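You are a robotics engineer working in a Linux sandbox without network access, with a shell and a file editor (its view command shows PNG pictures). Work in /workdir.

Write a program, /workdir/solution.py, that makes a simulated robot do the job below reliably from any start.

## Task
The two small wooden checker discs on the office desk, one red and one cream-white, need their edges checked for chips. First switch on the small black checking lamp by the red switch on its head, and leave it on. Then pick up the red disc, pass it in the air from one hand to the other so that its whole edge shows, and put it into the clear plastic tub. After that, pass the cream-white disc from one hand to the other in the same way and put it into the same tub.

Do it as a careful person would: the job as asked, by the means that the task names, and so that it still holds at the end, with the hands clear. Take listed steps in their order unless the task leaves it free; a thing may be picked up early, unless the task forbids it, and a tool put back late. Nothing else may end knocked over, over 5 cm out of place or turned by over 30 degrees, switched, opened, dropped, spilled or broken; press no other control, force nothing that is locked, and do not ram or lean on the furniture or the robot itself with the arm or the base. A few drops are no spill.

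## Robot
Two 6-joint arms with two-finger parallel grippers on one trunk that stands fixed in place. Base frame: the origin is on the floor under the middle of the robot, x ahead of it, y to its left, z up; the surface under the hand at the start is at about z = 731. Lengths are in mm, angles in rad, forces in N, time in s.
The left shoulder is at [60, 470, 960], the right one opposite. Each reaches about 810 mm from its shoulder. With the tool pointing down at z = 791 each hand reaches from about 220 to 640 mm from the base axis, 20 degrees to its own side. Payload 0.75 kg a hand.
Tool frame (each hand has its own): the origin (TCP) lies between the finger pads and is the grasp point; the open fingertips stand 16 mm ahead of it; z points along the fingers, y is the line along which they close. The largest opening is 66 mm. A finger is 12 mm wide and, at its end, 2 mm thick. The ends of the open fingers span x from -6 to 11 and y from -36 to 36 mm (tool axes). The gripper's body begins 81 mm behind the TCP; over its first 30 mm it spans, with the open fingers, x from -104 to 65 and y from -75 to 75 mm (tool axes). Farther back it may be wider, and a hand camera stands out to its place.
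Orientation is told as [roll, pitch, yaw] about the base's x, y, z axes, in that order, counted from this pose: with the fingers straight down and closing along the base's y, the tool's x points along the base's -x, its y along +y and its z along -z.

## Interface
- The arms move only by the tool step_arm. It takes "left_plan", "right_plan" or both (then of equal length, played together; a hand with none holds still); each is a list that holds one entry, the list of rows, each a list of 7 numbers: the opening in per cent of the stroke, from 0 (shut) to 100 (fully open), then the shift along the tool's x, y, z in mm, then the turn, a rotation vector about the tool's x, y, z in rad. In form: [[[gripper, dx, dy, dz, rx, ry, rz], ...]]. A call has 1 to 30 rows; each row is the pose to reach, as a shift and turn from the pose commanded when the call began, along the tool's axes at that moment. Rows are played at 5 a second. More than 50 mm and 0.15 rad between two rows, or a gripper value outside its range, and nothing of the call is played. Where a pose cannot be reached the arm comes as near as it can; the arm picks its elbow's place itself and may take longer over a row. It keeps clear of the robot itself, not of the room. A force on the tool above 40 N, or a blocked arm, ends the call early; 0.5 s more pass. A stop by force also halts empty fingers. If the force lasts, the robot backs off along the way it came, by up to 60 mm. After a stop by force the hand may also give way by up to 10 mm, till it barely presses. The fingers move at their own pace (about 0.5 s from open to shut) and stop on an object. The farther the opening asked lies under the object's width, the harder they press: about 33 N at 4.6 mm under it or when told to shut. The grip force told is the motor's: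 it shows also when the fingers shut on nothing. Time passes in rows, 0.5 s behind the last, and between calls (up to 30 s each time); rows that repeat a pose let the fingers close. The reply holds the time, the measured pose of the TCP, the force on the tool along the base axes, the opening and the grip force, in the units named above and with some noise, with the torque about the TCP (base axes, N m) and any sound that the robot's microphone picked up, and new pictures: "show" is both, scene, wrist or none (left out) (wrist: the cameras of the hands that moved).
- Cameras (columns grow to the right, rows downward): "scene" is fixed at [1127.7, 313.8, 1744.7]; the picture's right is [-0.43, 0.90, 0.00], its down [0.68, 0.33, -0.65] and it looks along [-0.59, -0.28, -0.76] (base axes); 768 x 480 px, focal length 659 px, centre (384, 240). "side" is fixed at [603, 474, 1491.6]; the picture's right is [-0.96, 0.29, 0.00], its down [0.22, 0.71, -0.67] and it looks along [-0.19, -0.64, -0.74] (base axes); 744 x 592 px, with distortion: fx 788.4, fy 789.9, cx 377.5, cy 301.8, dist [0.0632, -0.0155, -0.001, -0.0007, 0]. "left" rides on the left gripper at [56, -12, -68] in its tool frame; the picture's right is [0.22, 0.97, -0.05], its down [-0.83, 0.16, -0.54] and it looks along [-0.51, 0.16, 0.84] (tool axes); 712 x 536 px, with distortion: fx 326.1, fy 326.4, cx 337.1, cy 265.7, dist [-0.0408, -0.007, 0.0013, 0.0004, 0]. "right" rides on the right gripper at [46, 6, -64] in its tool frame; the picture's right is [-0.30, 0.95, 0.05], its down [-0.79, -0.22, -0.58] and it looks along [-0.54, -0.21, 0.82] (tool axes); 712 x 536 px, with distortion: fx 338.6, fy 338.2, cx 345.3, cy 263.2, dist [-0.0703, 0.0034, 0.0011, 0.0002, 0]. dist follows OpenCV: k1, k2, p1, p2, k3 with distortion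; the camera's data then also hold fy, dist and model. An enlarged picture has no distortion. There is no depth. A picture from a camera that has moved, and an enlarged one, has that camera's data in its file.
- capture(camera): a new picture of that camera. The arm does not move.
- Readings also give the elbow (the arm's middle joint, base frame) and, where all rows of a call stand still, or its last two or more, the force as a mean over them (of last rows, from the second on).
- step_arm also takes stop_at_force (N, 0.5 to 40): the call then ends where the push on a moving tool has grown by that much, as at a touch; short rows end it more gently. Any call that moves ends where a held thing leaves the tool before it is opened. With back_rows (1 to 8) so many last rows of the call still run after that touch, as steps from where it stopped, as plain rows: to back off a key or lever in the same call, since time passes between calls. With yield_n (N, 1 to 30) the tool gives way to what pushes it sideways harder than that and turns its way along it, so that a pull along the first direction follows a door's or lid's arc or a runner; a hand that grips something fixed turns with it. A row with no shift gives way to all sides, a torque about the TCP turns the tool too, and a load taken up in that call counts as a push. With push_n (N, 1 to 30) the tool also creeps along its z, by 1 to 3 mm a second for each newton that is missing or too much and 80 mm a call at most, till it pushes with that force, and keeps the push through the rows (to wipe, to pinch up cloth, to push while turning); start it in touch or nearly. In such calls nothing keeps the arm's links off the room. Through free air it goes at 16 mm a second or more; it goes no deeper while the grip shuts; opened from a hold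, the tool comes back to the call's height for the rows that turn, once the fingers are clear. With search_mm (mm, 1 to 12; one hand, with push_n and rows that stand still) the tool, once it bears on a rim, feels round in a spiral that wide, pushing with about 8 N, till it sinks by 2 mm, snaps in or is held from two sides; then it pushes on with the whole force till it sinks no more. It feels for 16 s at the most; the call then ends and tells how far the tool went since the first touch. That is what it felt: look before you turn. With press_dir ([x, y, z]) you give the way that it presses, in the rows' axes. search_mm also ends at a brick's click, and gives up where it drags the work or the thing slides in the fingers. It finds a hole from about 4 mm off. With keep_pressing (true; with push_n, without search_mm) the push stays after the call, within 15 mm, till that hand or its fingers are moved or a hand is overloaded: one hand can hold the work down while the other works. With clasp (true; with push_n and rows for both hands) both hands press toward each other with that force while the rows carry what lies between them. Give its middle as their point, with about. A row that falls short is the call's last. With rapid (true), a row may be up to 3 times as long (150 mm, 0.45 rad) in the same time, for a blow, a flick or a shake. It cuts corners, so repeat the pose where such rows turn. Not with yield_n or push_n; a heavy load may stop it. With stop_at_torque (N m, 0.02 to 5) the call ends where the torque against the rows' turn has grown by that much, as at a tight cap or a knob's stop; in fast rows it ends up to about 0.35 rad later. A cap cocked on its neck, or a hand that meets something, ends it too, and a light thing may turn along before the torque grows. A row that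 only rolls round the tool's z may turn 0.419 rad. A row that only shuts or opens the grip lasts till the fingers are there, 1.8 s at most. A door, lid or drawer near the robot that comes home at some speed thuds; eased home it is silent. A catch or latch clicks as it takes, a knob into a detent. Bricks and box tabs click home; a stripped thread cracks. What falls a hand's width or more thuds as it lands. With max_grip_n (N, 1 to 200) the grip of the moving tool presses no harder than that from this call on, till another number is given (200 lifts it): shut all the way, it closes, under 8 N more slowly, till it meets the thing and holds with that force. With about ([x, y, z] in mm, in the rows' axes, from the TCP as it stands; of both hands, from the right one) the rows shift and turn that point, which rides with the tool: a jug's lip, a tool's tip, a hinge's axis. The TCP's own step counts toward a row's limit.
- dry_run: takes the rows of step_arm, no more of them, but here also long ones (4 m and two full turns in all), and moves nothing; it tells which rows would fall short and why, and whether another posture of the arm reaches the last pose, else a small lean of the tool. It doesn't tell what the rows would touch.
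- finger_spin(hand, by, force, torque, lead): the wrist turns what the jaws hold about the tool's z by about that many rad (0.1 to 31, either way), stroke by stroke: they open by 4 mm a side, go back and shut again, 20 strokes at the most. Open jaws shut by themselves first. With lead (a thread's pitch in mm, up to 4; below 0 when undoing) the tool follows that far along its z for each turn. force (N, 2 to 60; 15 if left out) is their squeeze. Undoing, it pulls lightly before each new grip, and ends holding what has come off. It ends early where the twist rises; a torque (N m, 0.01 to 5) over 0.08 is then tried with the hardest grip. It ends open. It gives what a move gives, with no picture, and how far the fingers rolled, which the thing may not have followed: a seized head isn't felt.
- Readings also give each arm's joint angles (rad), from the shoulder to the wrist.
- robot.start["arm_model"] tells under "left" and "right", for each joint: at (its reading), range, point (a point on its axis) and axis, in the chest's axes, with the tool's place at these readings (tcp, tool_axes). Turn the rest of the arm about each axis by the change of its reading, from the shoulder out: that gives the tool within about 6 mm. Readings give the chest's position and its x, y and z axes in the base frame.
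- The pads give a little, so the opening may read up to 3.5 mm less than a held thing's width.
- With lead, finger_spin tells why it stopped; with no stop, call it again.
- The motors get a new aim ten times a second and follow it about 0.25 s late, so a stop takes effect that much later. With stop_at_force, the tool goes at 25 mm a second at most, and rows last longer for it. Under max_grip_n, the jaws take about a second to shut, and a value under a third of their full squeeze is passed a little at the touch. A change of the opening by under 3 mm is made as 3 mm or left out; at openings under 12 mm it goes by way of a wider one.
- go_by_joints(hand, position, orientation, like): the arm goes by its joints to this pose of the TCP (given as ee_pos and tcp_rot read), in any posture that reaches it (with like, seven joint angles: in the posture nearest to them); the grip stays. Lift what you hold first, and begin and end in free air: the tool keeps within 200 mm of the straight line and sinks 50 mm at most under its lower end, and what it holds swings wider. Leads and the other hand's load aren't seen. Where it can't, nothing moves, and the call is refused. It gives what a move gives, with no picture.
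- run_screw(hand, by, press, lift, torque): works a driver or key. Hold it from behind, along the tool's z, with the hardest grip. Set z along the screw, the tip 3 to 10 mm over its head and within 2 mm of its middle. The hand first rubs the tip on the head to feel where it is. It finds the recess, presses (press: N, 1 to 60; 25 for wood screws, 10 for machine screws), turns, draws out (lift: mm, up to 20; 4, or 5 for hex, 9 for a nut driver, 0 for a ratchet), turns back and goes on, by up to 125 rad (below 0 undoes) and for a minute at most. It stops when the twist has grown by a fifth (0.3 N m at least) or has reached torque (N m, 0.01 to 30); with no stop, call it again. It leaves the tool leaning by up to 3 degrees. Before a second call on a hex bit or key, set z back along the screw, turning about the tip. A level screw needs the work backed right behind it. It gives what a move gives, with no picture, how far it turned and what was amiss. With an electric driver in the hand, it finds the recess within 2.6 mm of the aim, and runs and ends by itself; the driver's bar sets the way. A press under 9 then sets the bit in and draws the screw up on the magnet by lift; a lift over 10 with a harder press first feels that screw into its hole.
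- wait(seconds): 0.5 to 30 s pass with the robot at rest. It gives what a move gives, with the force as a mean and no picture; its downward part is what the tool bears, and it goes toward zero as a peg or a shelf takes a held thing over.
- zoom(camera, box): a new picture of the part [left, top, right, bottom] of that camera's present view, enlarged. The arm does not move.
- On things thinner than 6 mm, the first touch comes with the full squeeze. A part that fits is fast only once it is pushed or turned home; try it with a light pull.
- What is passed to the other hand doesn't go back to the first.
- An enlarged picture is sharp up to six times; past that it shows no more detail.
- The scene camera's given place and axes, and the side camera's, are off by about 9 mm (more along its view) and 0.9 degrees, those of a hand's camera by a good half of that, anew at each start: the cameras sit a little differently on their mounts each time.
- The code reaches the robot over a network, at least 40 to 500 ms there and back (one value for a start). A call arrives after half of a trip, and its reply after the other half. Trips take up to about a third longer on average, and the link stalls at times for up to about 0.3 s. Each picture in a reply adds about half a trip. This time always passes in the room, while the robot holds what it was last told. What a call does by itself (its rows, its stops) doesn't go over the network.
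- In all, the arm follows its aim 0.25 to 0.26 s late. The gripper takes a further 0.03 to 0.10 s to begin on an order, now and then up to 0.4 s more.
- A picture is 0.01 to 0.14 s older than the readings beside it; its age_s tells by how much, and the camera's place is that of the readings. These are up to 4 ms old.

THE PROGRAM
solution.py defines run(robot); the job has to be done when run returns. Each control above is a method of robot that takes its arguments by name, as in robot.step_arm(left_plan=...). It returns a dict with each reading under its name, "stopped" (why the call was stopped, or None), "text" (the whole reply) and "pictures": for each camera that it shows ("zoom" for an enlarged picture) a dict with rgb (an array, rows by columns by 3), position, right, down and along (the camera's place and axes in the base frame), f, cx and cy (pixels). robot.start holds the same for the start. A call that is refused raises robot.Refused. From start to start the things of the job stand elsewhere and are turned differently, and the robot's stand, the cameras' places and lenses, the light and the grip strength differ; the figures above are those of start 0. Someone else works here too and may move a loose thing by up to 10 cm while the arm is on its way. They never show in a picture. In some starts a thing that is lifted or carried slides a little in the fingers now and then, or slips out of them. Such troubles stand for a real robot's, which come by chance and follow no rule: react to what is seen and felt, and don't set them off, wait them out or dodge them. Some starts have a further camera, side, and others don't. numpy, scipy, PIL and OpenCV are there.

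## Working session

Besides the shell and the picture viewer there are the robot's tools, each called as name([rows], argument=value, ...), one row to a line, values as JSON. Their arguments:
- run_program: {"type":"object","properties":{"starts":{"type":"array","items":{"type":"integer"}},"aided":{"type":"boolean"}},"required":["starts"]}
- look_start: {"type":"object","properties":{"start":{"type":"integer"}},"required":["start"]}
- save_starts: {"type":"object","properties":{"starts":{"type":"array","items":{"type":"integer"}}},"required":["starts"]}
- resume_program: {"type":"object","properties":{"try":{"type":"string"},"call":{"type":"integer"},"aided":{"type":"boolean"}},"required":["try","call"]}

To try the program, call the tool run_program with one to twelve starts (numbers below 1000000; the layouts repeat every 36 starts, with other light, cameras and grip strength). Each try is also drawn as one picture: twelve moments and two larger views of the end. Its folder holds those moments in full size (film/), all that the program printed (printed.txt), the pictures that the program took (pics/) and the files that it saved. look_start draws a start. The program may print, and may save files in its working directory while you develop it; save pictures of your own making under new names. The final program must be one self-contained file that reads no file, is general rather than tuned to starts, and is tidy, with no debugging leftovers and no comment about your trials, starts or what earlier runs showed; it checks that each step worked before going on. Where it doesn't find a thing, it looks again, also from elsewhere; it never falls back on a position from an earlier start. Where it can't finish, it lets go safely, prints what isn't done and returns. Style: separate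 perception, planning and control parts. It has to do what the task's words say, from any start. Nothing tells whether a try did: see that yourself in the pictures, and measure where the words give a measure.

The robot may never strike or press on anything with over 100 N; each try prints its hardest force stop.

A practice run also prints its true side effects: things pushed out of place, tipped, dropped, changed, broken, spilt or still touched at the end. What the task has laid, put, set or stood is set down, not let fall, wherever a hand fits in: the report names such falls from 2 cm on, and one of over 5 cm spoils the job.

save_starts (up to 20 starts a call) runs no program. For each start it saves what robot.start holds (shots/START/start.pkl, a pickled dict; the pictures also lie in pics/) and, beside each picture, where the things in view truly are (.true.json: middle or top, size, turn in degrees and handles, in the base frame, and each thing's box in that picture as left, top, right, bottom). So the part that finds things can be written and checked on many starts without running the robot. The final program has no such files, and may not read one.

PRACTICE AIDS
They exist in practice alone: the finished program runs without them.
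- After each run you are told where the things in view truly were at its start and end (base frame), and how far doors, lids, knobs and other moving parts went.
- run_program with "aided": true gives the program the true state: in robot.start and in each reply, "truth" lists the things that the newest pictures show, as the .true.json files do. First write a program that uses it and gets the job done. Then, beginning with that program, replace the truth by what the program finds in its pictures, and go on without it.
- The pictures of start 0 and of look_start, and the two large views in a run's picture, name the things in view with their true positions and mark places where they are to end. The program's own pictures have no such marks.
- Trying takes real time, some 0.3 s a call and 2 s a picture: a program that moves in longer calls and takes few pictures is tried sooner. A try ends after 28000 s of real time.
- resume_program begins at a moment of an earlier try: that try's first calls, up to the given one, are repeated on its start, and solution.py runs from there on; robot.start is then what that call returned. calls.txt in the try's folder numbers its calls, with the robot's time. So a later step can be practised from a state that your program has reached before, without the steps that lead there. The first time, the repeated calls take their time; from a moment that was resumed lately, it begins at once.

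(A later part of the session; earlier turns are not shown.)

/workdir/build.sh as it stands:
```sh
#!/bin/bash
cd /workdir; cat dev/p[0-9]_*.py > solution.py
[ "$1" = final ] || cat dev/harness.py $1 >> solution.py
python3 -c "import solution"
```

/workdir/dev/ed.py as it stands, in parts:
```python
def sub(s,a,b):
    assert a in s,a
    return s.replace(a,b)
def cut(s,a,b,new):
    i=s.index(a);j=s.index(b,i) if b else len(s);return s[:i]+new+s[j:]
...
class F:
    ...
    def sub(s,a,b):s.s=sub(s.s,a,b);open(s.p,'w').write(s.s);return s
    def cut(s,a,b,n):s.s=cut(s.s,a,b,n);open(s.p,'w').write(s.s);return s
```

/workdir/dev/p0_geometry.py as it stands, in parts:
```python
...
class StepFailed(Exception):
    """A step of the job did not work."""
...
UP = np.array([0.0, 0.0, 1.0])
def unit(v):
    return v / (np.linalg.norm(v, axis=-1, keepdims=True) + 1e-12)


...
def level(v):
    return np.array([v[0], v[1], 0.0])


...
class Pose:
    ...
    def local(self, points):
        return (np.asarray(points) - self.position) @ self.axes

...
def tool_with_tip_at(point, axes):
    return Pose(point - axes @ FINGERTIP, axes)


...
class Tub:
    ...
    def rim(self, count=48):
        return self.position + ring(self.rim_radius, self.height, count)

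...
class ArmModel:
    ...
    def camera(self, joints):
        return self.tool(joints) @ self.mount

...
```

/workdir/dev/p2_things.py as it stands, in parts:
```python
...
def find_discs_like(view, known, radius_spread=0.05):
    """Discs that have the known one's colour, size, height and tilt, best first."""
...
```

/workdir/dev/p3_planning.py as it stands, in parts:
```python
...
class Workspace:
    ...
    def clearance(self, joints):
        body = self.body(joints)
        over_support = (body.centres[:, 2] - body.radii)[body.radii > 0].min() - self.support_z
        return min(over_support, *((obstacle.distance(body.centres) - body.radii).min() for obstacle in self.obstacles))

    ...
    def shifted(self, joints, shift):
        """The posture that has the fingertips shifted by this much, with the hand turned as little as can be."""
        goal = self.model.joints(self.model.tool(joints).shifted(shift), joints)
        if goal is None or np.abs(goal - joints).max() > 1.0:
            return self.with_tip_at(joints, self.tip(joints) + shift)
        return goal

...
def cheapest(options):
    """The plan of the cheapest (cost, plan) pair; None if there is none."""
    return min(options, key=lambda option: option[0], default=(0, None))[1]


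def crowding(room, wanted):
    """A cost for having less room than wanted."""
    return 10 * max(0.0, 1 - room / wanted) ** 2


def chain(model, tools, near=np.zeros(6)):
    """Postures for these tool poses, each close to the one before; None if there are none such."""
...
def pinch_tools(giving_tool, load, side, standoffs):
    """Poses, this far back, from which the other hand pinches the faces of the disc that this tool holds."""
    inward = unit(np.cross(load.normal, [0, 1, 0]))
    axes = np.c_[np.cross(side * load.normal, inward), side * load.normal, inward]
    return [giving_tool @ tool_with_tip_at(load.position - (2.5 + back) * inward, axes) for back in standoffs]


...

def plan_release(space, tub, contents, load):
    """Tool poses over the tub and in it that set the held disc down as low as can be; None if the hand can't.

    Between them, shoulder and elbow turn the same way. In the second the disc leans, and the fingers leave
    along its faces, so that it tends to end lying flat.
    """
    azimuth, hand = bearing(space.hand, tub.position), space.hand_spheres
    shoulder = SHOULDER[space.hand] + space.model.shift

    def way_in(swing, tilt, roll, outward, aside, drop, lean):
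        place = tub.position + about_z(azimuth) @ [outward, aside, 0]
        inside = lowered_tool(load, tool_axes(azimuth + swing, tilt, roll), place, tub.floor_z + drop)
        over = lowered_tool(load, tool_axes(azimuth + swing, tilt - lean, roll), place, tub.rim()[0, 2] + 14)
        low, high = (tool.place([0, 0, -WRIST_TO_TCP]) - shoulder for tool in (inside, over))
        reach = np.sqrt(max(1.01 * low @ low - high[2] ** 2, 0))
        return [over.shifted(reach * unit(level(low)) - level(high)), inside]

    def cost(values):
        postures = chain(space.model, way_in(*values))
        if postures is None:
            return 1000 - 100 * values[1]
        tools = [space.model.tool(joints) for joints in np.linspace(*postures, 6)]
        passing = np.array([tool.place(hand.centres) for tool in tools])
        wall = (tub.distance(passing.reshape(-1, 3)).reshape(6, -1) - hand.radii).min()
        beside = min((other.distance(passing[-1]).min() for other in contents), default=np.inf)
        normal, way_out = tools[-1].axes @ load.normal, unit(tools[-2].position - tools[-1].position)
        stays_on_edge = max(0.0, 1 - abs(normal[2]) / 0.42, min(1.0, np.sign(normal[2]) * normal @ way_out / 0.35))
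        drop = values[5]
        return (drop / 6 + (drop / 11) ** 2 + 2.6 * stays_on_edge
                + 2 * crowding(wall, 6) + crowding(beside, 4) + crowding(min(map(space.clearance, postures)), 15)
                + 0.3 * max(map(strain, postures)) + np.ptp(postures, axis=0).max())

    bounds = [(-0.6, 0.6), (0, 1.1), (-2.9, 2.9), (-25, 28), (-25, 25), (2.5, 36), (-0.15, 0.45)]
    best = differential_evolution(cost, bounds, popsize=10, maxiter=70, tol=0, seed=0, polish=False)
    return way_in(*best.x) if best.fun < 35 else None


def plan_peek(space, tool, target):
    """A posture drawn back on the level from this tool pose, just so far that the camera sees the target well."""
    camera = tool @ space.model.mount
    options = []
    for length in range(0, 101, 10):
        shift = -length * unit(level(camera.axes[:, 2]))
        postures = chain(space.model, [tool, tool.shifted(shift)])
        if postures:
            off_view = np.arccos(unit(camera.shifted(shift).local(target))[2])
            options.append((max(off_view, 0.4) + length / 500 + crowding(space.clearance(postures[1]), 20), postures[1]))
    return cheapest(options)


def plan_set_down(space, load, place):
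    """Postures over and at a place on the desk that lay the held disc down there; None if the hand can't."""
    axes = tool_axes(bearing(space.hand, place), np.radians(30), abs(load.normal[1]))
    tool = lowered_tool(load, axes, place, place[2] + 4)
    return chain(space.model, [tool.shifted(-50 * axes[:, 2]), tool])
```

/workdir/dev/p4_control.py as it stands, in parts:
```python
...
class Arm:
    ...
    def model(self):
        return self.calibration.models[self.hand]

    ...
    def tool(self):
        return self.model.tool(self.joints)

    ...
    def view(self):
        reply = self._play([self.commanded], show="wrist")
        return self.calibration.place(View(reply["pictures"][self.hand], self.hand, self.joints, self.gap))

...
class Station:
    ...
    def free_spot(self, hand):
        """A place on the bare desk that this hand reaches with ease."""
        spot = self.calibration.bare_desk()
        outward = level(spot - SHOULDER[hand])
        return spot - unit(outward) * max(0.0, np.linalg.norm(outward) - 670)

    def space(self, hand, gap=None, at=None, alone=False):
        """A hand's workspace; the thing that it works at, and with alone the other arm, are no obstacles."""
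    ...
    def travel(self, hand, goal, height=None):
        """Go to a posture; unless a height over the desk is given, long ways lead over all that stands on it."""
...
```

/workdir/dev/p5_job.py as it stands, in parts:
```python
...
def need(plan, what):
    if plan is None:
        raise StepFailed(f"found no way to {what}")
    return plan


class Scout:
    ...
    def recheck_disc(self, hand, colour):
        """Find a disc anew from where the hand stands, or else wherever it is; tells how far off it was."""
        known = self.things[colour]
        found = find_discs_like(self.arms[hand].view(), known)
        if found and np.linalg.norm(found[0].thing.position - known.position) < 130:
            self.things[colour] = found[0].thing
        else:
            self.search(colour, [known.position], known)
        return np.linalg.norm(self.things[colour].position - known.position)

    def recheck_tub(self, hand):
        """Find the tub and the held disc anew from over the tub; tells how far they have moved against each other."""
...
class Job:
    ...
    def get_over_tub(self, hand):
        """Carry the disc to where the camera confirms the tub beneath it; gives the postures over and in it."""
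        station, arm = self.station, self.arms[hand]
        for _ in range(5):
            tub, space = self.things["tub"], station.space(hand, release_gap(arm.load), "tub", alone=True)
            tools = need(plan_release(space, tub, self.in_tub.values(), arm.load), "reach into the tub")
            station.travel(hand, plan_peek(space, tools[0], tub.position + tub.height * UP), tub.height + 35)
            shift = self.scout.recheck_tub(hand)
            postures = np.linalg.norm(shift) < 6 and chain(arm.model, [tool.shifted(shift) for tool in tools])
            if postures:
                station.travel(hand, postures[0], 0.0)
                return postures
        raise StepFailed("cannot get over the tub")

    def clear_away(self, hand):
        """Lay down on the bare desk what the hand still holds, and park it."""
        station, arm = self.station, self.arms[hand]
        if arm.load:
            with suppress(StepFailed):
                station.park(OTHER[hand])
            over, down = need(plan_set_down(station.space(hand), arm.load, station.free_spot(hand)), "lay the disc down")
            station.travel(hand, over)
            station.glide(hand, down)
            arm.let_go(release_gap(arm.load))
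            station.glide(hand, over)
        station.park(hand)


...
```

```bash
cd /workdir && cat dev/p1*.py
```

```text
# ======================================================================================
# Perception: pictures and outlines
# ======================================================================================

def redness(rgb):
    return (rgb[..., 0] - np.maximum(rgb[..., 1], rgb[..., 2])) / (rgb[..., 0] + 15)


def any_change(rgb):
    """Layers of which at least one falls at any edge, be it one of brightness or of hue."""
    red, green, blue = np.moveaxis(np.log(rgb + 25), -1, 0)
    layers = np.stack([blue, 3 * (red - green), 3 * (green - blue)])
    return np.concatenate([layers, -layers])


FEATURES = {
    "any": any_change,
    "red": lambda rgb: (rgb[..., 0] - 1.5 * rgb[..., 1]) / 150,
    "white": lambda rgb: np.stack([np.log(np.clip(rgb[..., 1], 50, 200) + 10), (rgb[..., 1] - rgb[..., 2]) / 50]),
    "dark": lambda rgb: (0.4 * rgb[..., 2] - 1.4 * rgb[..., 0]) / 110,
    "milky": lambda rgb: np.stack([np.log(rgb[..., 2] + 30), 4 * np.log((rgb[..., 1] + 20) / (rgb[..., 0] + 20))]),
    "neutral": lambda rgb: 3 * (rgb[..., 2] - rgb[..., 0]) / (rgb[..., 2] + rgb[..., 0] + 30),
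}


def given_pose(picture):
    axes = np.array([picture["right"], picture["down"], picture["along"]]).T
    return Pose(picture["position"], Rotation.from_matrix(axes).as_matrix())


class View:
    """A picture with its camera; from a hand's camera also with that arm's joints and finger gap."""

    def __init__(self, picture, hand=None, joints=None, gap=None):
        self.rgb = np.ascontiguousarray(picture["rgb"], np.uint8)
        self.pose = given_pose(picture)
        self.focal = np.array([picture["f"], picture.get("fy", picture["f"])], float)
        self.centre = np.array([picture["cx"], picture["cy"]], float) - 0.5
        self.distortion = np.array(picture.get("dist", np.zeros(5)), float)
        self.size = np.array(self.rgb.shape[1::-1])
        self.hand, self.joints, self.gap = hand, joints, gap
        self.occluders = []
        self._features = {}

    def project(self, points, pose=None):
        """Pixels of the points; those far outside the field of view land far outside the picture."""
        p = (pose or self.pose).local(points)
        depth = np.maximum(p[..., 2], 1e-3)
        x, y = p[..., 0] / depth, p[..., 1] / depth
        k1, k2, p1, p2, k3 = self.distortion
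        r2 = np.minimum(x * x + y * y, 3.5)
        radial = 1 + r2 * (k1 + r2 * (k2 + r2 * k3)) + (r2 < 3.5) * 2 * (p1 * y + p2 * x)
        bent = np.stack([x * radial + p2 * r2, y * radial + p1 * r2], axis=-1)
        return np.clip(bent * self.focal + self.centre, -1e4, 1e4)

    def local_rays(self, pixels):
        flat = ((np.asarray(pixels, float) - self.centre) / self.focal).reshape(-1, 1, 2)
        flat = cv2.undistortPointsIter(flat, np.eye(3), self.distortion, None, None, (cv2.TERM_CRITERIA_COUNT, 20, 0))
        return unit(np.c_[flat.reshape(-1, 2), np.ones(len(flat))])

    def on_level(self, pixel, z):
        """The point at this height that the pixel shows; None if the ray does not get there."""
        return self.on_level_along(self.local_rays(pixel)[0], z)

    def on_level_along(self, local_ray, z):
        ray = self.pose.axes @ local_ray
        length = (z - self.pose.position[2]) / (ray[2] + 1e-9)
        return self.pose.position + ray * length if 20 < length < 3000 else None

    def inside(self, pixels, border=3):
        return ((pixels > border) & (pixels < self.size - 1 - border)).all(axis=-1)

    def shows(self, points, occluders=()):
        seen = self.inside(self.project(points))
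        for body in [*self.occluders, *occluders]:
            seen &= ~body.hides(self.pose.position, points)
        return seen

    def pixels_per_mm(self, point):
        return self.focal[0] / max(self.pose.local(point)[2], 1.0)

    def feature(self, name):
        if name not in self._features:
            self._features[name] = FEATURES[name](cv2.GaussianBlur(self.rgb.astype(np.float32), (0, 0), 0.8))
        return self._features[name]


def sample(image, pixels):
    return map_coordinates(image, [pixels[..., 1], pixels[..., 0]], order=1, mode="nearest")


def contrast(image, pixels, normals, reach=1.5):
    """How much higher the image is just inside an outline than just outside it; of several layers, the most."""
    if image.ndim == 3:
        return np.max([contrast(layer, pixels, normals, reach) for layer in image], axis=0)
    return sample(image, pixels - reach * normals) - sample(image, pixels + reach * normals)


def find_edges(image, pixels, normals, reach):
    """The steepest fall of the image along each outward normal: its offset in pixels and its height."""
    offsets = np.arange(-reach, reach + 0.01, 0.25)
    steps = contrast(image, pixels[:, None] + offsets[:, None] * normals[:, None], normals[:, None], 1.0)
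    best = (steps * (1 - 0.3 * (offsets / reach) ** 2)).argmax(axis=1)
    return offsets[best], steps[np.arange(len(best)), best]


class Outline:
    """Even samples of the visible outline of a convex body in a view."""

    COUNT = 48

    def __init__(self, view, points, occluders=()):
        projected = view.project(points)
        hull = cv2.convexHull(projected.astype(np.float32), returnPoints=False).ravel()
        sides = projected[np.roll(hull, -1)] - projected[hull]
        lengths = np.linalg.norm(sides, axis=1) + 1e-9
        along = (np.arange(self.COUNT) + 0.5) / self.COUNT * lengths.sum()
        side = np.searchsorted(lengths.cumsum(), along)
        rest = (lengths.cumsum()[side] - along) / lengths[side]
        mix = np.zeros((self.COUNT, len(points)))
        mix[np.arange(self.COUNT), hull[side]] += rest
        mix[np.arange(self.COUNT), np.roll(hull, -1)[side]] += 1 - rest
        seen = view.shows(mix @ points, occluders) & (view.pose.local(points)[:, 2].min() > 15)
        self.view, self.mix = view, mix[seen]
        self.pixels = view.project(self.mix @ points)
        self.normals = unit(np.c_[sides[side, 1], -sides[side, 0]])[seen]

    def lock(self, feature, reach, least):
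        """Keep the samples that have an edge of at least this height within reach, and move them onto it."""
        if len(self.mix):
            offsets, heights = find_edges(self.view.feature(feature), self.pixels, self.normals, reach)
            found = (heights > least) & (np.abs(offsets) < reach)
            self.pixels = (self.pixels + offsets[:, None] * self.normals)[found]
            self.mix, self.normals = self.mix[found], self.normals[found]
        return self

    def misfit(self, points):
        return ((self.view.project(self.mix @ points) - self.pixels) * self.normals).sum(axis=1)


OutlineFit = namedtuple("OutlineFit", "values visible matched")


def fit_outlines(views, bodies, guess, spread, feature, least, reaches, occluders=()):
    """Adjust the values until the convex bodies(values) lie on the edges in the views.

    The reaches (mm) narrow the search for edges. The result also tells which share of the outlines was in view,
    and which share of that lies on an edge.
    """
    values = np.array(guess, float)
    for reach in reaches:
        outlines = [(index, Outline(view, body, occluders).lock(
                        feature, np.clip(reach * view.pixels_per_mm(body.mean(axis=0)), 2, 30), least))
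                    for view in views for index, body in enumerate(bodies(values))]

        def misfit(trial, outlines=outlines):
            placed = bodies(trial)
            return np.concatenate([outline.misfit(placed[index]) for index, outline in outlines])

        values = robust_fit(misfit, values, guess, spread, (2 + 2 * reach, 1 + reach / 2, 1))
    outlines = [(body, Outline(view, body, occluders)) for view in views for body in bodies(values)]
    visible = sum(len(outline.mix) for _, outline in outlines)
    matched = sum(len(outline.lock(feature, 1.25 + 0.5 * outline.view.pixels_per_mm(body.mean(axis=0)), least).mix)
                  for body, outline in outlines)
    return OutlineFit(values, visible / (Outline.COUNT * len(outlines)), matched / max(visible, 1))


# ======================================================================================
# Perception: calibration of the arms from their own pictures
# ======================================================================================

def finger_edges():
    """Points on the outline of the open fingers as their camera sees it, and the outline's directions there."""
    points, directions = [], []
    for side in (1, -1):
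        tip = finger_section(FULL_GAP, side, 0)
        back, belly = finger_section(FULL_GAP, side, 35)[1], finger_section(FULL_GAP, side, 50)[2]
        for start, end, count in ((tip[2], tip[0], 6), (tip[1], back, 12), (belly, tip[2], 12)):
            points += [start + share * (end - start) for share in np.linspace(0.12, 0.88, count)]
            directions += [side * unit(end - start)] * count
    return np.array(points), np.array(directions)


class FingerSighting:
    """Where a hand's camera sees its open fingers, which fixes the camera's place on the hand."""

    def __init__(self, views, model):
        self.view, self.model = views[0], model
        self.points, self.directions = finger_edges()
        self.image = np.min([view.feature("dark") for view in views], axis=0)
        steps = np.arange(-18.0, 19.0, 3.0)
        seeds = sorted((np.r_[shift, 0, 0, 0] for shift in corners(steps, steps[1:-1], steps)),
                       key=lambda values: self._edge_strength(values, (5, 14)))
        self.values = self._refined(max(map(self._refined, seeds[-24:]),
                                        key=lambda values: self._edge_strength(values, (2, 5))))

    def misfit(self, mount):
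        return ((self.view.project(self.points, mount) - self.pixels) * self.normals).sum(axis=1)[self.found]

    def _mount(self, values):
        return self.model.with_errors(np.r_[np.zeros(9), values]).mount

    def _outline(self, values):
        pixels = self.view.project(self.points, self._mount(values))
        along = unit(self.view.project(self.points + 0.1 * self.directions, self._mount(values)) - pixels)
        return pixels, np.c_[along[:, 1], -along[:, 0]]

    def _edge_strength(self, values, reaches):
        pixels, normals = self._outline(values)
        return sum(np.clip(contrast(self.image, pixels, normals, reach), 0, 0.5).sum() for reach in reaches)

    def _refined(self, values):
        """Lock onto the edges near the outline that these errors of the mount give, and fit the errors to them."""
        for reach in (14, 7, 3):
            pixels, self.normals = self._outline(values)
            offsets, heights = find_edges(self.image, pixels, self.normals, reach)
            self.pixels = pixels + offsets[:, None] * self.normals
            self.found = (heights > 0.07) & self.view.inside(self.pixels)
            values = robust_fit(lambda trial: self.misfit(self._mount(trial)), values, np.zeros(6),
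                                ArmModel.SPREAD[9:], (reach, reach / 3, 1))
        return values


class GrainMarks:
    """Recognisable spots of the desk's wood grain in a view, found in a plan of the desk at a pixel per mm."""

    HALF_SIDE = 300

    def __init__(self, view, middle, desk_z):
        self.view = view
        span = np.arange(-self.HALF_SIDE, self.HALF_SIDE, dtype=float)
        x, y = np.meshgrid(middle[0] + span, middle[1] + span)
        pixels = view.project(np.dstack([x, y, np.full_like(x, desk_z)])).astype(np.float32)
        blur = max(0.7, 0.45 * view.focal[0] / max(view.pose.position[2] - desk_z, 60))
        plan = cv2.remap(cv2.GaussianBlur(view.rgb, (0, 0), blur), pixels, None, cv2.INTER_LINEAR).astype(np.float32)
        warm = ((plan[..., 0] > 1.08 * plan[..., 2]) & (plan[..., 0] > 45)).astype(np.uint8)
        mask = cv2.erode(cv2.morphologyEx(warm, cv2.MORPH_CLOSE, np.ones((5, 5))), np.ones((13, 13)))
        light = np.log(plan.sum(axis=2) + 10)
        grain = np.clip((light - cv2.GaussianBlur(light, (0, 0), 8)) * 700 + 128, 0, 255).astype(np.uint8)
        spots, self.descriptors = cv2.SIFT_create(2500, contrastThreshold=0.01, edgeThreshold=15).detectAndCompute(
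            grain, mask)
        points = np.array([[*(spot.pt + middle[:2] - self.HALF_SIDE), desk_z] for spot in spots]).reshape(-1, 3)
        seen = view.shows(points)
        self.rays = unit(view.pose.local(points[seen]))
        self.descriptors = self.descriptors[seen] if len(spots) else None

    def on_desk(self, desk_z):
        rays = self.rays @ self.view.pose.axes.T
        return self.view.pose.position[:2] + rays[:, :2] * (desk_z - self.view.pose.position[2]) / rays[:, 2:]

    def shared_with(self, other, desk_z, slack):
        """Indices (own, other's) of up to 30 spots that both views show, no more than slack apart on the desk."""
        if min(len(self.rays), len(other.rays)) < 15:
            return [], []
        pairs = np.array([(best.queryIdx, best.trainIdx)
                          for best, second in cv2.BFMatcher().knnMatch(self.descriptors, other.descriptors, k=2)
                          if best.distance < 0.8 * second.distance], int).reshape(-1, 2)
        here, there = self.on_desk(desk_z)[pairs[:, 0]], other.on_desk(desk_z)[pairs[:, 1]]
        near = np.linalg.norm(here - there, axis=1) < slack
        if near.sum() < 12:
            return [], []
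        _, agree = cv2.findHomography(here[near], there[near], cv2.RANSAC, 1.5)
        pairs = pairs[near][agree.ravel() > 0]
        if len(pairs) < 12:
            return [], []
        return pairs[::len(pairs) // 30 + 1].T


class Calibration:
    """Finds both arms' errors and the desk's height by making all hand views of the wood grain agree."""

    def __init__(self, given_mounts):
        self.models = {hand: ArmModel(hand, given_mounts[hand]) for hand in HANDS}
        self.desk_z = NOMINAL_DESK_Z
        self.fingers, self.marks, self.links = {}, [], []

    def place(self, view):
        """Give a hand view the camera's true pose and the fingers that stand in its way."""
        model = self.models[view.hand]
        view.pose = model.camera(view.joints)
        view.occluders = finger_bodies(model.tool(view.joints).shifted(-unit(view.pose.axes[:, 1])), view.gap - 1)
        return view

    def survey(self, views, middle):
        """Calibrate from views with open fingers; tells for each hand how many matched spots bear the result out."""
        for hand in HANDS:
            own = [view for view in views if view.hand == hand]
            self.fingers[hand] = FingerSighting(own, self.models[hand])
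            self.models[hand] = self.models[hand].with_errors(np.r_[np.zeros(9), self.fingers[hand].values])
        self.marks = [GrainMarks(self.place(view), middle, self.desk_z) for view in views]
        for slack, widths in ((110, (40, 20, 10, 5, 3, 2, 1, 1)), (8, (3, 3, 2, 2, 1, 1))):
            self.links = []
            for first, second in itertools.combinations(range(len(views)), 2):
                self._link(second, first, slack)
            self._solve(widths)
        return {hand: self._support(hand) for hand in HANDS}

    def bare_desk(self):
        """The middle of the stretch of bare desk that the survey saw."""
        spots = [self.marks[link[0]].view.on_level_along(np.array(link[2:5]), self.desk_z) for link in self.links]
        return np.median([spot for spot in spots if spot is not None], axis=0)

    def _link(self, first, second, slack):
        own, others = self.marks[first].shared_with(self.marks[second], self.desk_z, slack)
        self.links += [(first, second, *self.marks[first].rays[a], *self.marks[second].rays[b])
                       for a, b in zip(own, others)]

    def _link_misfit(self, links, models, desk_z):
        """By how much (about in pixels) the second view of each spot misses where the first one puts it."""
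        cameras = [models[marks.view.hand].camera(marks.view.joints) for marks in self.marks]
        eyes, axes = np.array([c.position for c in cameras]), np.array([c.axes for c in cameras])
        first, second = links[:, 0].astype(int), links[:, 1].astype(int)
        rays = np.einsum("nij,nj->ni", axes[first], links[:, 2:5])
        spots = eyes[first] + rays * ((desk_z - eyes[first, 2]) / rays[:, 2])[:, None]
        return 300 * (unit(spots - eyes[second]) - np.einsum("nij,nj->ni", axes[second], links[:, 5:8]))

    def _support(self, hand):
        links = np.array([link for link in self.links
                          if hand in (self.marks[link[0]].view.hand, self.marks[link[1]].view.hand)]).reshape(-1, 8)
        return int((np.linalg.norm(self._link_misfit(links, self.models, self.desk_z), axis=1) < 1.5).sum())

    def _solve(self, widths):
        links = np.array(self.links).reshape(-1, 8)

        def unpack(values):
            return {hand: self.models[hand].with_errors(errors)
                    for hand, errors in zip(HANDS, values[:-1].reshape(2, -1))}, values[-1]

        def misfit(values):
            models, desk_z = unpack(values)
            parts = [0.5 * self._link_misfit(links, models, desk_z).ravel()]
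            for hand, sighting in self.fingers.items():
                joints = sighting.view.joints
                parts.append(sighting.misfit(models[hand].mount))
                parts.append((models[hand].tool(joints).position - ideal_tool(hand, joints).position) / 5)
            return np.concatenate(parts)

        guess = np.r_[self.models["left"].errors, self.models["right"].errors, self.desk_z]
        prior = np.r_[np.zeros(len(guess) - 1), NOMINAL_DESK_Z]
        spread = np.r_[ArmModel.SPREAD, ArmModel.SPREAD, 10]
        models, self.desk_z = unpack(robust_fit(misfit, guess, prior, spread, widths))
        self.models.update(models)
        for marks in self.marks:
            self.place(marks.view)
```

```bash
cd /workdir && cat > /tmp/e1.py <<'EOF'
exec(open('dev/ed.py').read())
p3 = F('p3')
p3.sub("""tool_with_tip_at(load.position - (2.5 + back) * inward, axes)""", """tool_with_tip_at(load.position + (3.0 - back) * inward, axes)""")
p3.sub("""    bounds = [(-0.6, 0.6), (0, 1.1), (-2.9, 2.9), (-25, 28), (-25, 25), (2.5, 36), (-0.15, 0.45)]
    best = differential_evolution(cost, bounds, popsize=10, maxiter=70, tol=0, seed=0, polish=False)
    return way_in(*best.x) if best.fun < 35 else None
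""", """    for drops, limit in (((2.5, 36), 35), ((30, 48), 50)):
        bounds = [(-0.6, 0.6), (0, 1.3), (-2.9, 2.9), (-25, 28), (-25, 25), drops, (-0.15, 0.45)]
        best = differential_evolution(cost, bounds, popsize=10, maxiter=70, tol=0, seed=0, polish=False)
        if best.fun < limit:
            return way_in(*best.x)
    return None
""")
p3.cut("def plan_peek(", "def plan_set_down(", '''def plan_peek(space, joints, target):
    """A posture drawn back on the level from this one, just so far that the camera sees the target well."""
    backward = -unit(level(space.model.camera(joints).axes[:, 2]))
    options = []
    for length in range(0, 101, 10):
        posture = space.shifted(joints, length * backward)
        off_view = np.arccos(unit(space.model.camera(posture).local(target))[2])
        options.append((max(off_view, 0.4) + length / 500 + crowding(space.clearance(posture), 20), posture))
    return cheapest(options)


''')
EOF
python3 /tmp/e1.py; cat dev/ed.py; cat dev/t9.py; ls runs | tail -30
```

```text
def sub(s,a,b):
    assert a in s,a
    return s.replace(a,b)
def cut(s,a,b,new):
    i=s.index(a);j=s.index(b,i) if b else len(s);return s[:i]+new+s[j:]
import glob
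class F:
    def __init__(s,n):s.p=glob.glob(f'/workdir/dev/{n}*.py')[0];s.s=open(s.p).read()
    def sub(s,a,b):s.s=sub(s.s,a,b);open(s.p,'w').write(s.s);return s
    def cut(s,a,b,n):s.s=cut(s.s,a,b,n);open(s.p,'w').write(s.s);return s
# planning on the true layouts
exec(open('dev/lib.py').read())
class R: pass
for i in map(int,sys.argv[1:]):
    r=R();r.start=pickle.load(open(f'shots/{i}/start.pkl','rb'));T=json.load(open(f'shots/{i}/pics/000_scene.true.json'))['things']
    st=Station(r);ch=[o for o in T if o['name']=='checker'];tb=[o for o in T if 'tub' in o['name']][0]
    st.calibration.desk_z=z=ch[0]['foot_top_z'][0]
    st.things.update(lamp=true_lamp(T),tub=Tub([*tb['centre'][:2],z],tb['size'][2]/66.3),**{c:Disc(c,Pose([*o['centre'][:2],z+4.5]),o['size'][0]/2) for c,o in zip(COLOURS,ch)})
    W=[]
    def fol(self,path,pace):
        self.joints=path[-1];sp=st.space(self.hand);W.append((min(np.linalg.norm(level(self.model.links(j)[1]-SHOULDER[self.hand])) for j in path),max(j[2] for j in path),min(sp.clearance(j) for j in path[len(path)//4:1+len(path)*3//4])))
    Arm.follow=fol
    def d(p,pt): return 'None' if p is None else '%d/%d'%((np.degrees(heading(p.axes[:,2])-pt)+180)%360-180,round(np.degrees(np.arccos(min(1,-p.axes[2,2])))))
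    cont=[];o=f'{i}:';t=time.time();A,B=st.arms['right'],st.arms['left']
    try:
        mid=np.mean([st.things[c].position for c in COLOURS]+[[480,0,z]],0);mid[2]=z;st.calibration.bare_desk=lambda:mid-[0,40,0]
        st.park('left');st.park('right')
        sc=Scout(st);Arm.view=lambda s:None
        o+=' %d%d%d'%(len(sc._look('right',mid,Scout.SURVEY)),len(sc._look('left',mid,Scout.SURVEY)),len(sc._look('left',st.things['tub'].position,Scout.WIDE)))
        L=st.things['lamp'];f=plan_flip([st.space(h,0.,'lamp',True) for h in HANDS],L);o+=' flip '+f.hand[0]+d(f,L.facing+np.pi)
        fit_lamp=lambda v,l:(l,1);glow=lambda v:0
        st.park(OTHER[f.hand]);sc.inspect_lamp(f.hand,f.postures[0]);st.park(f.hand)
        for c in COLOURS:
            for k in range(6):
                D=st.things[c];g=plan_grasp(st.space('right',grasp_gap(D),c,True),D,A.joints)
                if g:break
                s=plan_shove(st.space('left',grasp_gap(D),c,True),D,B.joints,st.free_spot('right'));st.travel('left',s[0]);B.joints=s[-1]
                mv=level(B.model.tool(s[-2]).position-B.model.tool(s[1]).position);st.things[c]=D.at(D.pose.shifted(mv-9*unit(mv)));o+=' shove '+d(B.model.tool(s[1]),bearing('left',D.position))+str(mv[:2].astype(int))
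            st.park('left')
            o+=f' | {c[0]} '+d(A.model.tool(g[1]),bearing('right',D.position));st.travel('right',g[0])
            A.load=D.at(A.model.tool(g[1]).inverse()@D.pose);del st.things[c];A.gap=2*D.radius;A.opening=0
            p=plan_handover(st.space('right',alone=True),st.space('left',36,alone=True),A.load,np.r_[mid[:2],z+85]);st.travel('right',p.giving,60);B.gap=B.opening=36;st.travel('left',p.taking)
            B.joints=chain(B.model,pinch_tools(A.tool,A.load,p.side,[0]),B.joints)[0];B.load=D.at(B.tool.inverse()@A.tool@A.load.pose);A.load=None;B.gap=9;B.opening=0
            st.draw_back('right',70);st.park('right')
            tub=st.things['tub'];t1=time.time();p=plan_release(st.space('left',release_gap(B.load),'tub',True),tub,cont,B.load);t1=time.time()-t1;cont=[B.load.at(Pose(level(p[1].place(B.load.position))+(tub.floor_z+4.5)*UP))]
            q=chain(B.model,p);sp=st.space('left',release_gap(B.load),'tub',True)
            w=min((tub.distance(b.centres)-b.radii).min() for b in map(sp.body,np.linspace(*q,25)))
            o+=' rel@%d '%np.linalg.norm(level(tub.position-SHOULDER['left']))+d(p[1],bearing('left',tub.position))+' y%.2f drop%d w%.1f'%(p[1].axes[2,1],p[1].place(B.load.points())[:,2].min()-tub.floor_z+.5,w)
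            st.travel('left',q[0],tub.height+35);B.load=None;sc._look('left',tub.position,Scout.STEEP);st.park('left')
        o+=' v%d'%sum(viewing_posture(st.space('left',66),tub.position,vp) is not None for vp in Scout.OVERHEAD)
    except Exception as e:
        import traceback;o+=' EXC '+traceback.format_exc()[-200:]
    print(o,'r%d e%.2f c%d'%(min(w[0] for w in W),max(w[1] for w in W),min(w[2] for w in W)),flush=True)
017_start18
018_start12
018_start13
018_start20
018_start22
018_start23
018_start24
018_start26
018_start27
019_start24
019_start28
019_start29
019_start30
019_start31
019_start32
019_start34
019_start35
020_start1001
020_start123404
020_start29
020_start34
020_start5302
020_start654305
020_start77003
020_start999906
021_start123404
021_start16
021_start29
021_start654305
021_start77003
```

```bash
cd /workdir && cat > /tmp/e2.py <<'EOF'
exec(open('dev/ed.py').read())
p3 = F('p3')
p3.cut("    for drops, limit in", "def plan_peek(", """    for drops in ((2.5, 36), (30, 75)):
        bounds = [(-0.6, 0.6), (0, 0.9 + drops[1] / 150), (-2.9, 2.9), (-25, 28), (-25, 25), drops, (-0.15, 0.45)]
        best = differential_evolution(cost, bounds, popsize=10, maxiter=70, tol=0, seed=0, polish=False)
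        if best.fun < 25 + fall_cost(best.x[5]):
            return chain(space.model, way_in(*best.x))
    return None


""")
p3.sub("""        drop = values[5]
        return (drop / 6 + (drop / 11) ** 2 + 2.6 * stays_on_edge""", """        return (fall_cost(values[5]) + 2.6 * stays_on_edge""")
p3.sub('''def plan_release(space, tub, contents, load):
    """Tool poses over the tub''', '''def fall_cost(drop):
    return drop / 6 + (drop / 11) ** 2


def plan_release(space, tub, contents, load):
    """Postures over the tub''')
p3.sub("place, tub.rim()[0, 2] + 14)", "place, tub.rim()[0, 2] + 14)")
p5 = F('p5')
p5.cut("            tools = need(plan_release(", '        raise StepFailed("cannot get over the tub")', """            postures = need(plan_release(space, tub, self.in_tub.values(), arm.load), "reach into the tub")
            station.travel(hand, plan_peek(space, postures[0], tub.position + tub.height * UP), tub.height + 35)
            shift = self.scout.recheck_tub(hand)
            if np.linalg.norm(shift) < 6:
                over, inside = (space.shifted(joints, shift) for joints in postures)
                station.travel(hand, over, 0.0)
                return over, inside
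""")
p5.sub("""        found = find_discs_like(self.arms[hand].view(), known)
        if found and np.linalg.norm(found[0].thing.position - known.position) < 130:
            self.things[colour] = found[0].thing
""", """        found = [disc for disc, _ in find_discs_like(self.arms[hand].view(), known)
                 if np.linalg.norm(disc.position - known.position) < 130]
        if found:
            self.things[colour] = found[0]
""")
p5.sub("""            over, down = need(plan_set_down(station.space(hand), arm.load, station.free_spot(hand)), "lay the disc down")
""", """            place = station.free_spot(hand)
            over, down = need(plan_set_down(station.space(hand), arm.load, place), "lay the disc down")
""")
s=open('dev/t9.py').read()
s=sub(s,"t1=time.time()-t1;cont","t1=time.time()-t1;p=[B.model.tool(j) for j in p];cont")
open('dev/t9.py','w').write(s)
EOF
python3 /tmp/e2.py; ./build.sh; ls shots | tr '\n' ' '; time python3 dev/t9.py 5 15 17 24 29 0 2>&1 | cut -c1-260
```

```text
0 1 10 11 12 13 14 15 16 17 18 19 2 20 21 22 23 24 25 26 27 28 29 3 30 31 32 33 34 35 36 37 38 39 4 5 6 7 8 9 5: 552 flip r45/88 | r 75/30 rel@723 4/37 y-0.01 drop32 w5.3 | w 0/25 rel@723 -4/37 y-0.27 drop19 w0.6 v2 r150 e2.61 c4
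15: 552 flip r45/88 | r 0/20 rel@702 4/32 y0.05 drop22 w5.8 | w 0/25 rel@702 3/33 y0.07 drop23 w5.6 v2 r178 e2.60 c5
17: 552 flip l0/88 | r 0/10 rel@677 -1/29 y-0.13 drop14 w5.4 | w 0/20 rel@677 -4/29 y-0.49 drop16 w5.4 v2 r143 e2.64 c5
24: 552 flip l0/88 | r 75/30 rel@694 3/29 y0.07 drop21 w5.7 | w 0/45 rel@694 7/32 y0.07 drop21 w5.6 v2 r145 e2.64 c3
29: 552 flip r30/88 | r 0/20 rel@674 -3/29 y0.48 drop16 w4.9 | w -59/30 rel@674 -3/30 y0.49 drop14 w5.4 v2 r168 e2.51 c4
0: 552 flip r45/88 | r 0/25 rel@679 1/28 y0.11 drop16 w5.7 | w 0/20 rel@679 -6/29 y-0.12 drop15 w5.5 v2 r176 e2.59 c5
real	1m17.860s
user	1m15.559s
sys	0m0.359s
```

```bash
cd /workdir && cat > /tmp/e3.py <<'EOF'
exec(open('dev/ed.py').read())
p3 = F('p3')
p3.sub("np.linspace(*postures, 6)]", "np.linspace(*postures, 11)]")
p3.sub(".reshape(6, -1) - hand.radii", ".reshape(len(tools), -1) - hand.radii")
EOF
python3 /tmp/e3.py; ./build.sh; time python3 dev/t9.py 5 15 2>&1 | cut -c1-260
```

```text
5: 552 flip r45/88 | r 75/30 rel@723 -6/37 y-0.04 drop32 w5.1 | w 0/25 rel@723 3/37 y0.04 drop32 w5.9 v2 r150 e2.61 c4
15: 552 flip r45/88 | r 0/20 rel@702 1/32 y0.08 drop23 w5.3 | w 0/25 rel@702 3/32 y0.06 drop22 w5.4 v2 r178 e2.60 c5
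real	0m26.460s
user	0m26.237s
sys	0m0.291s
```

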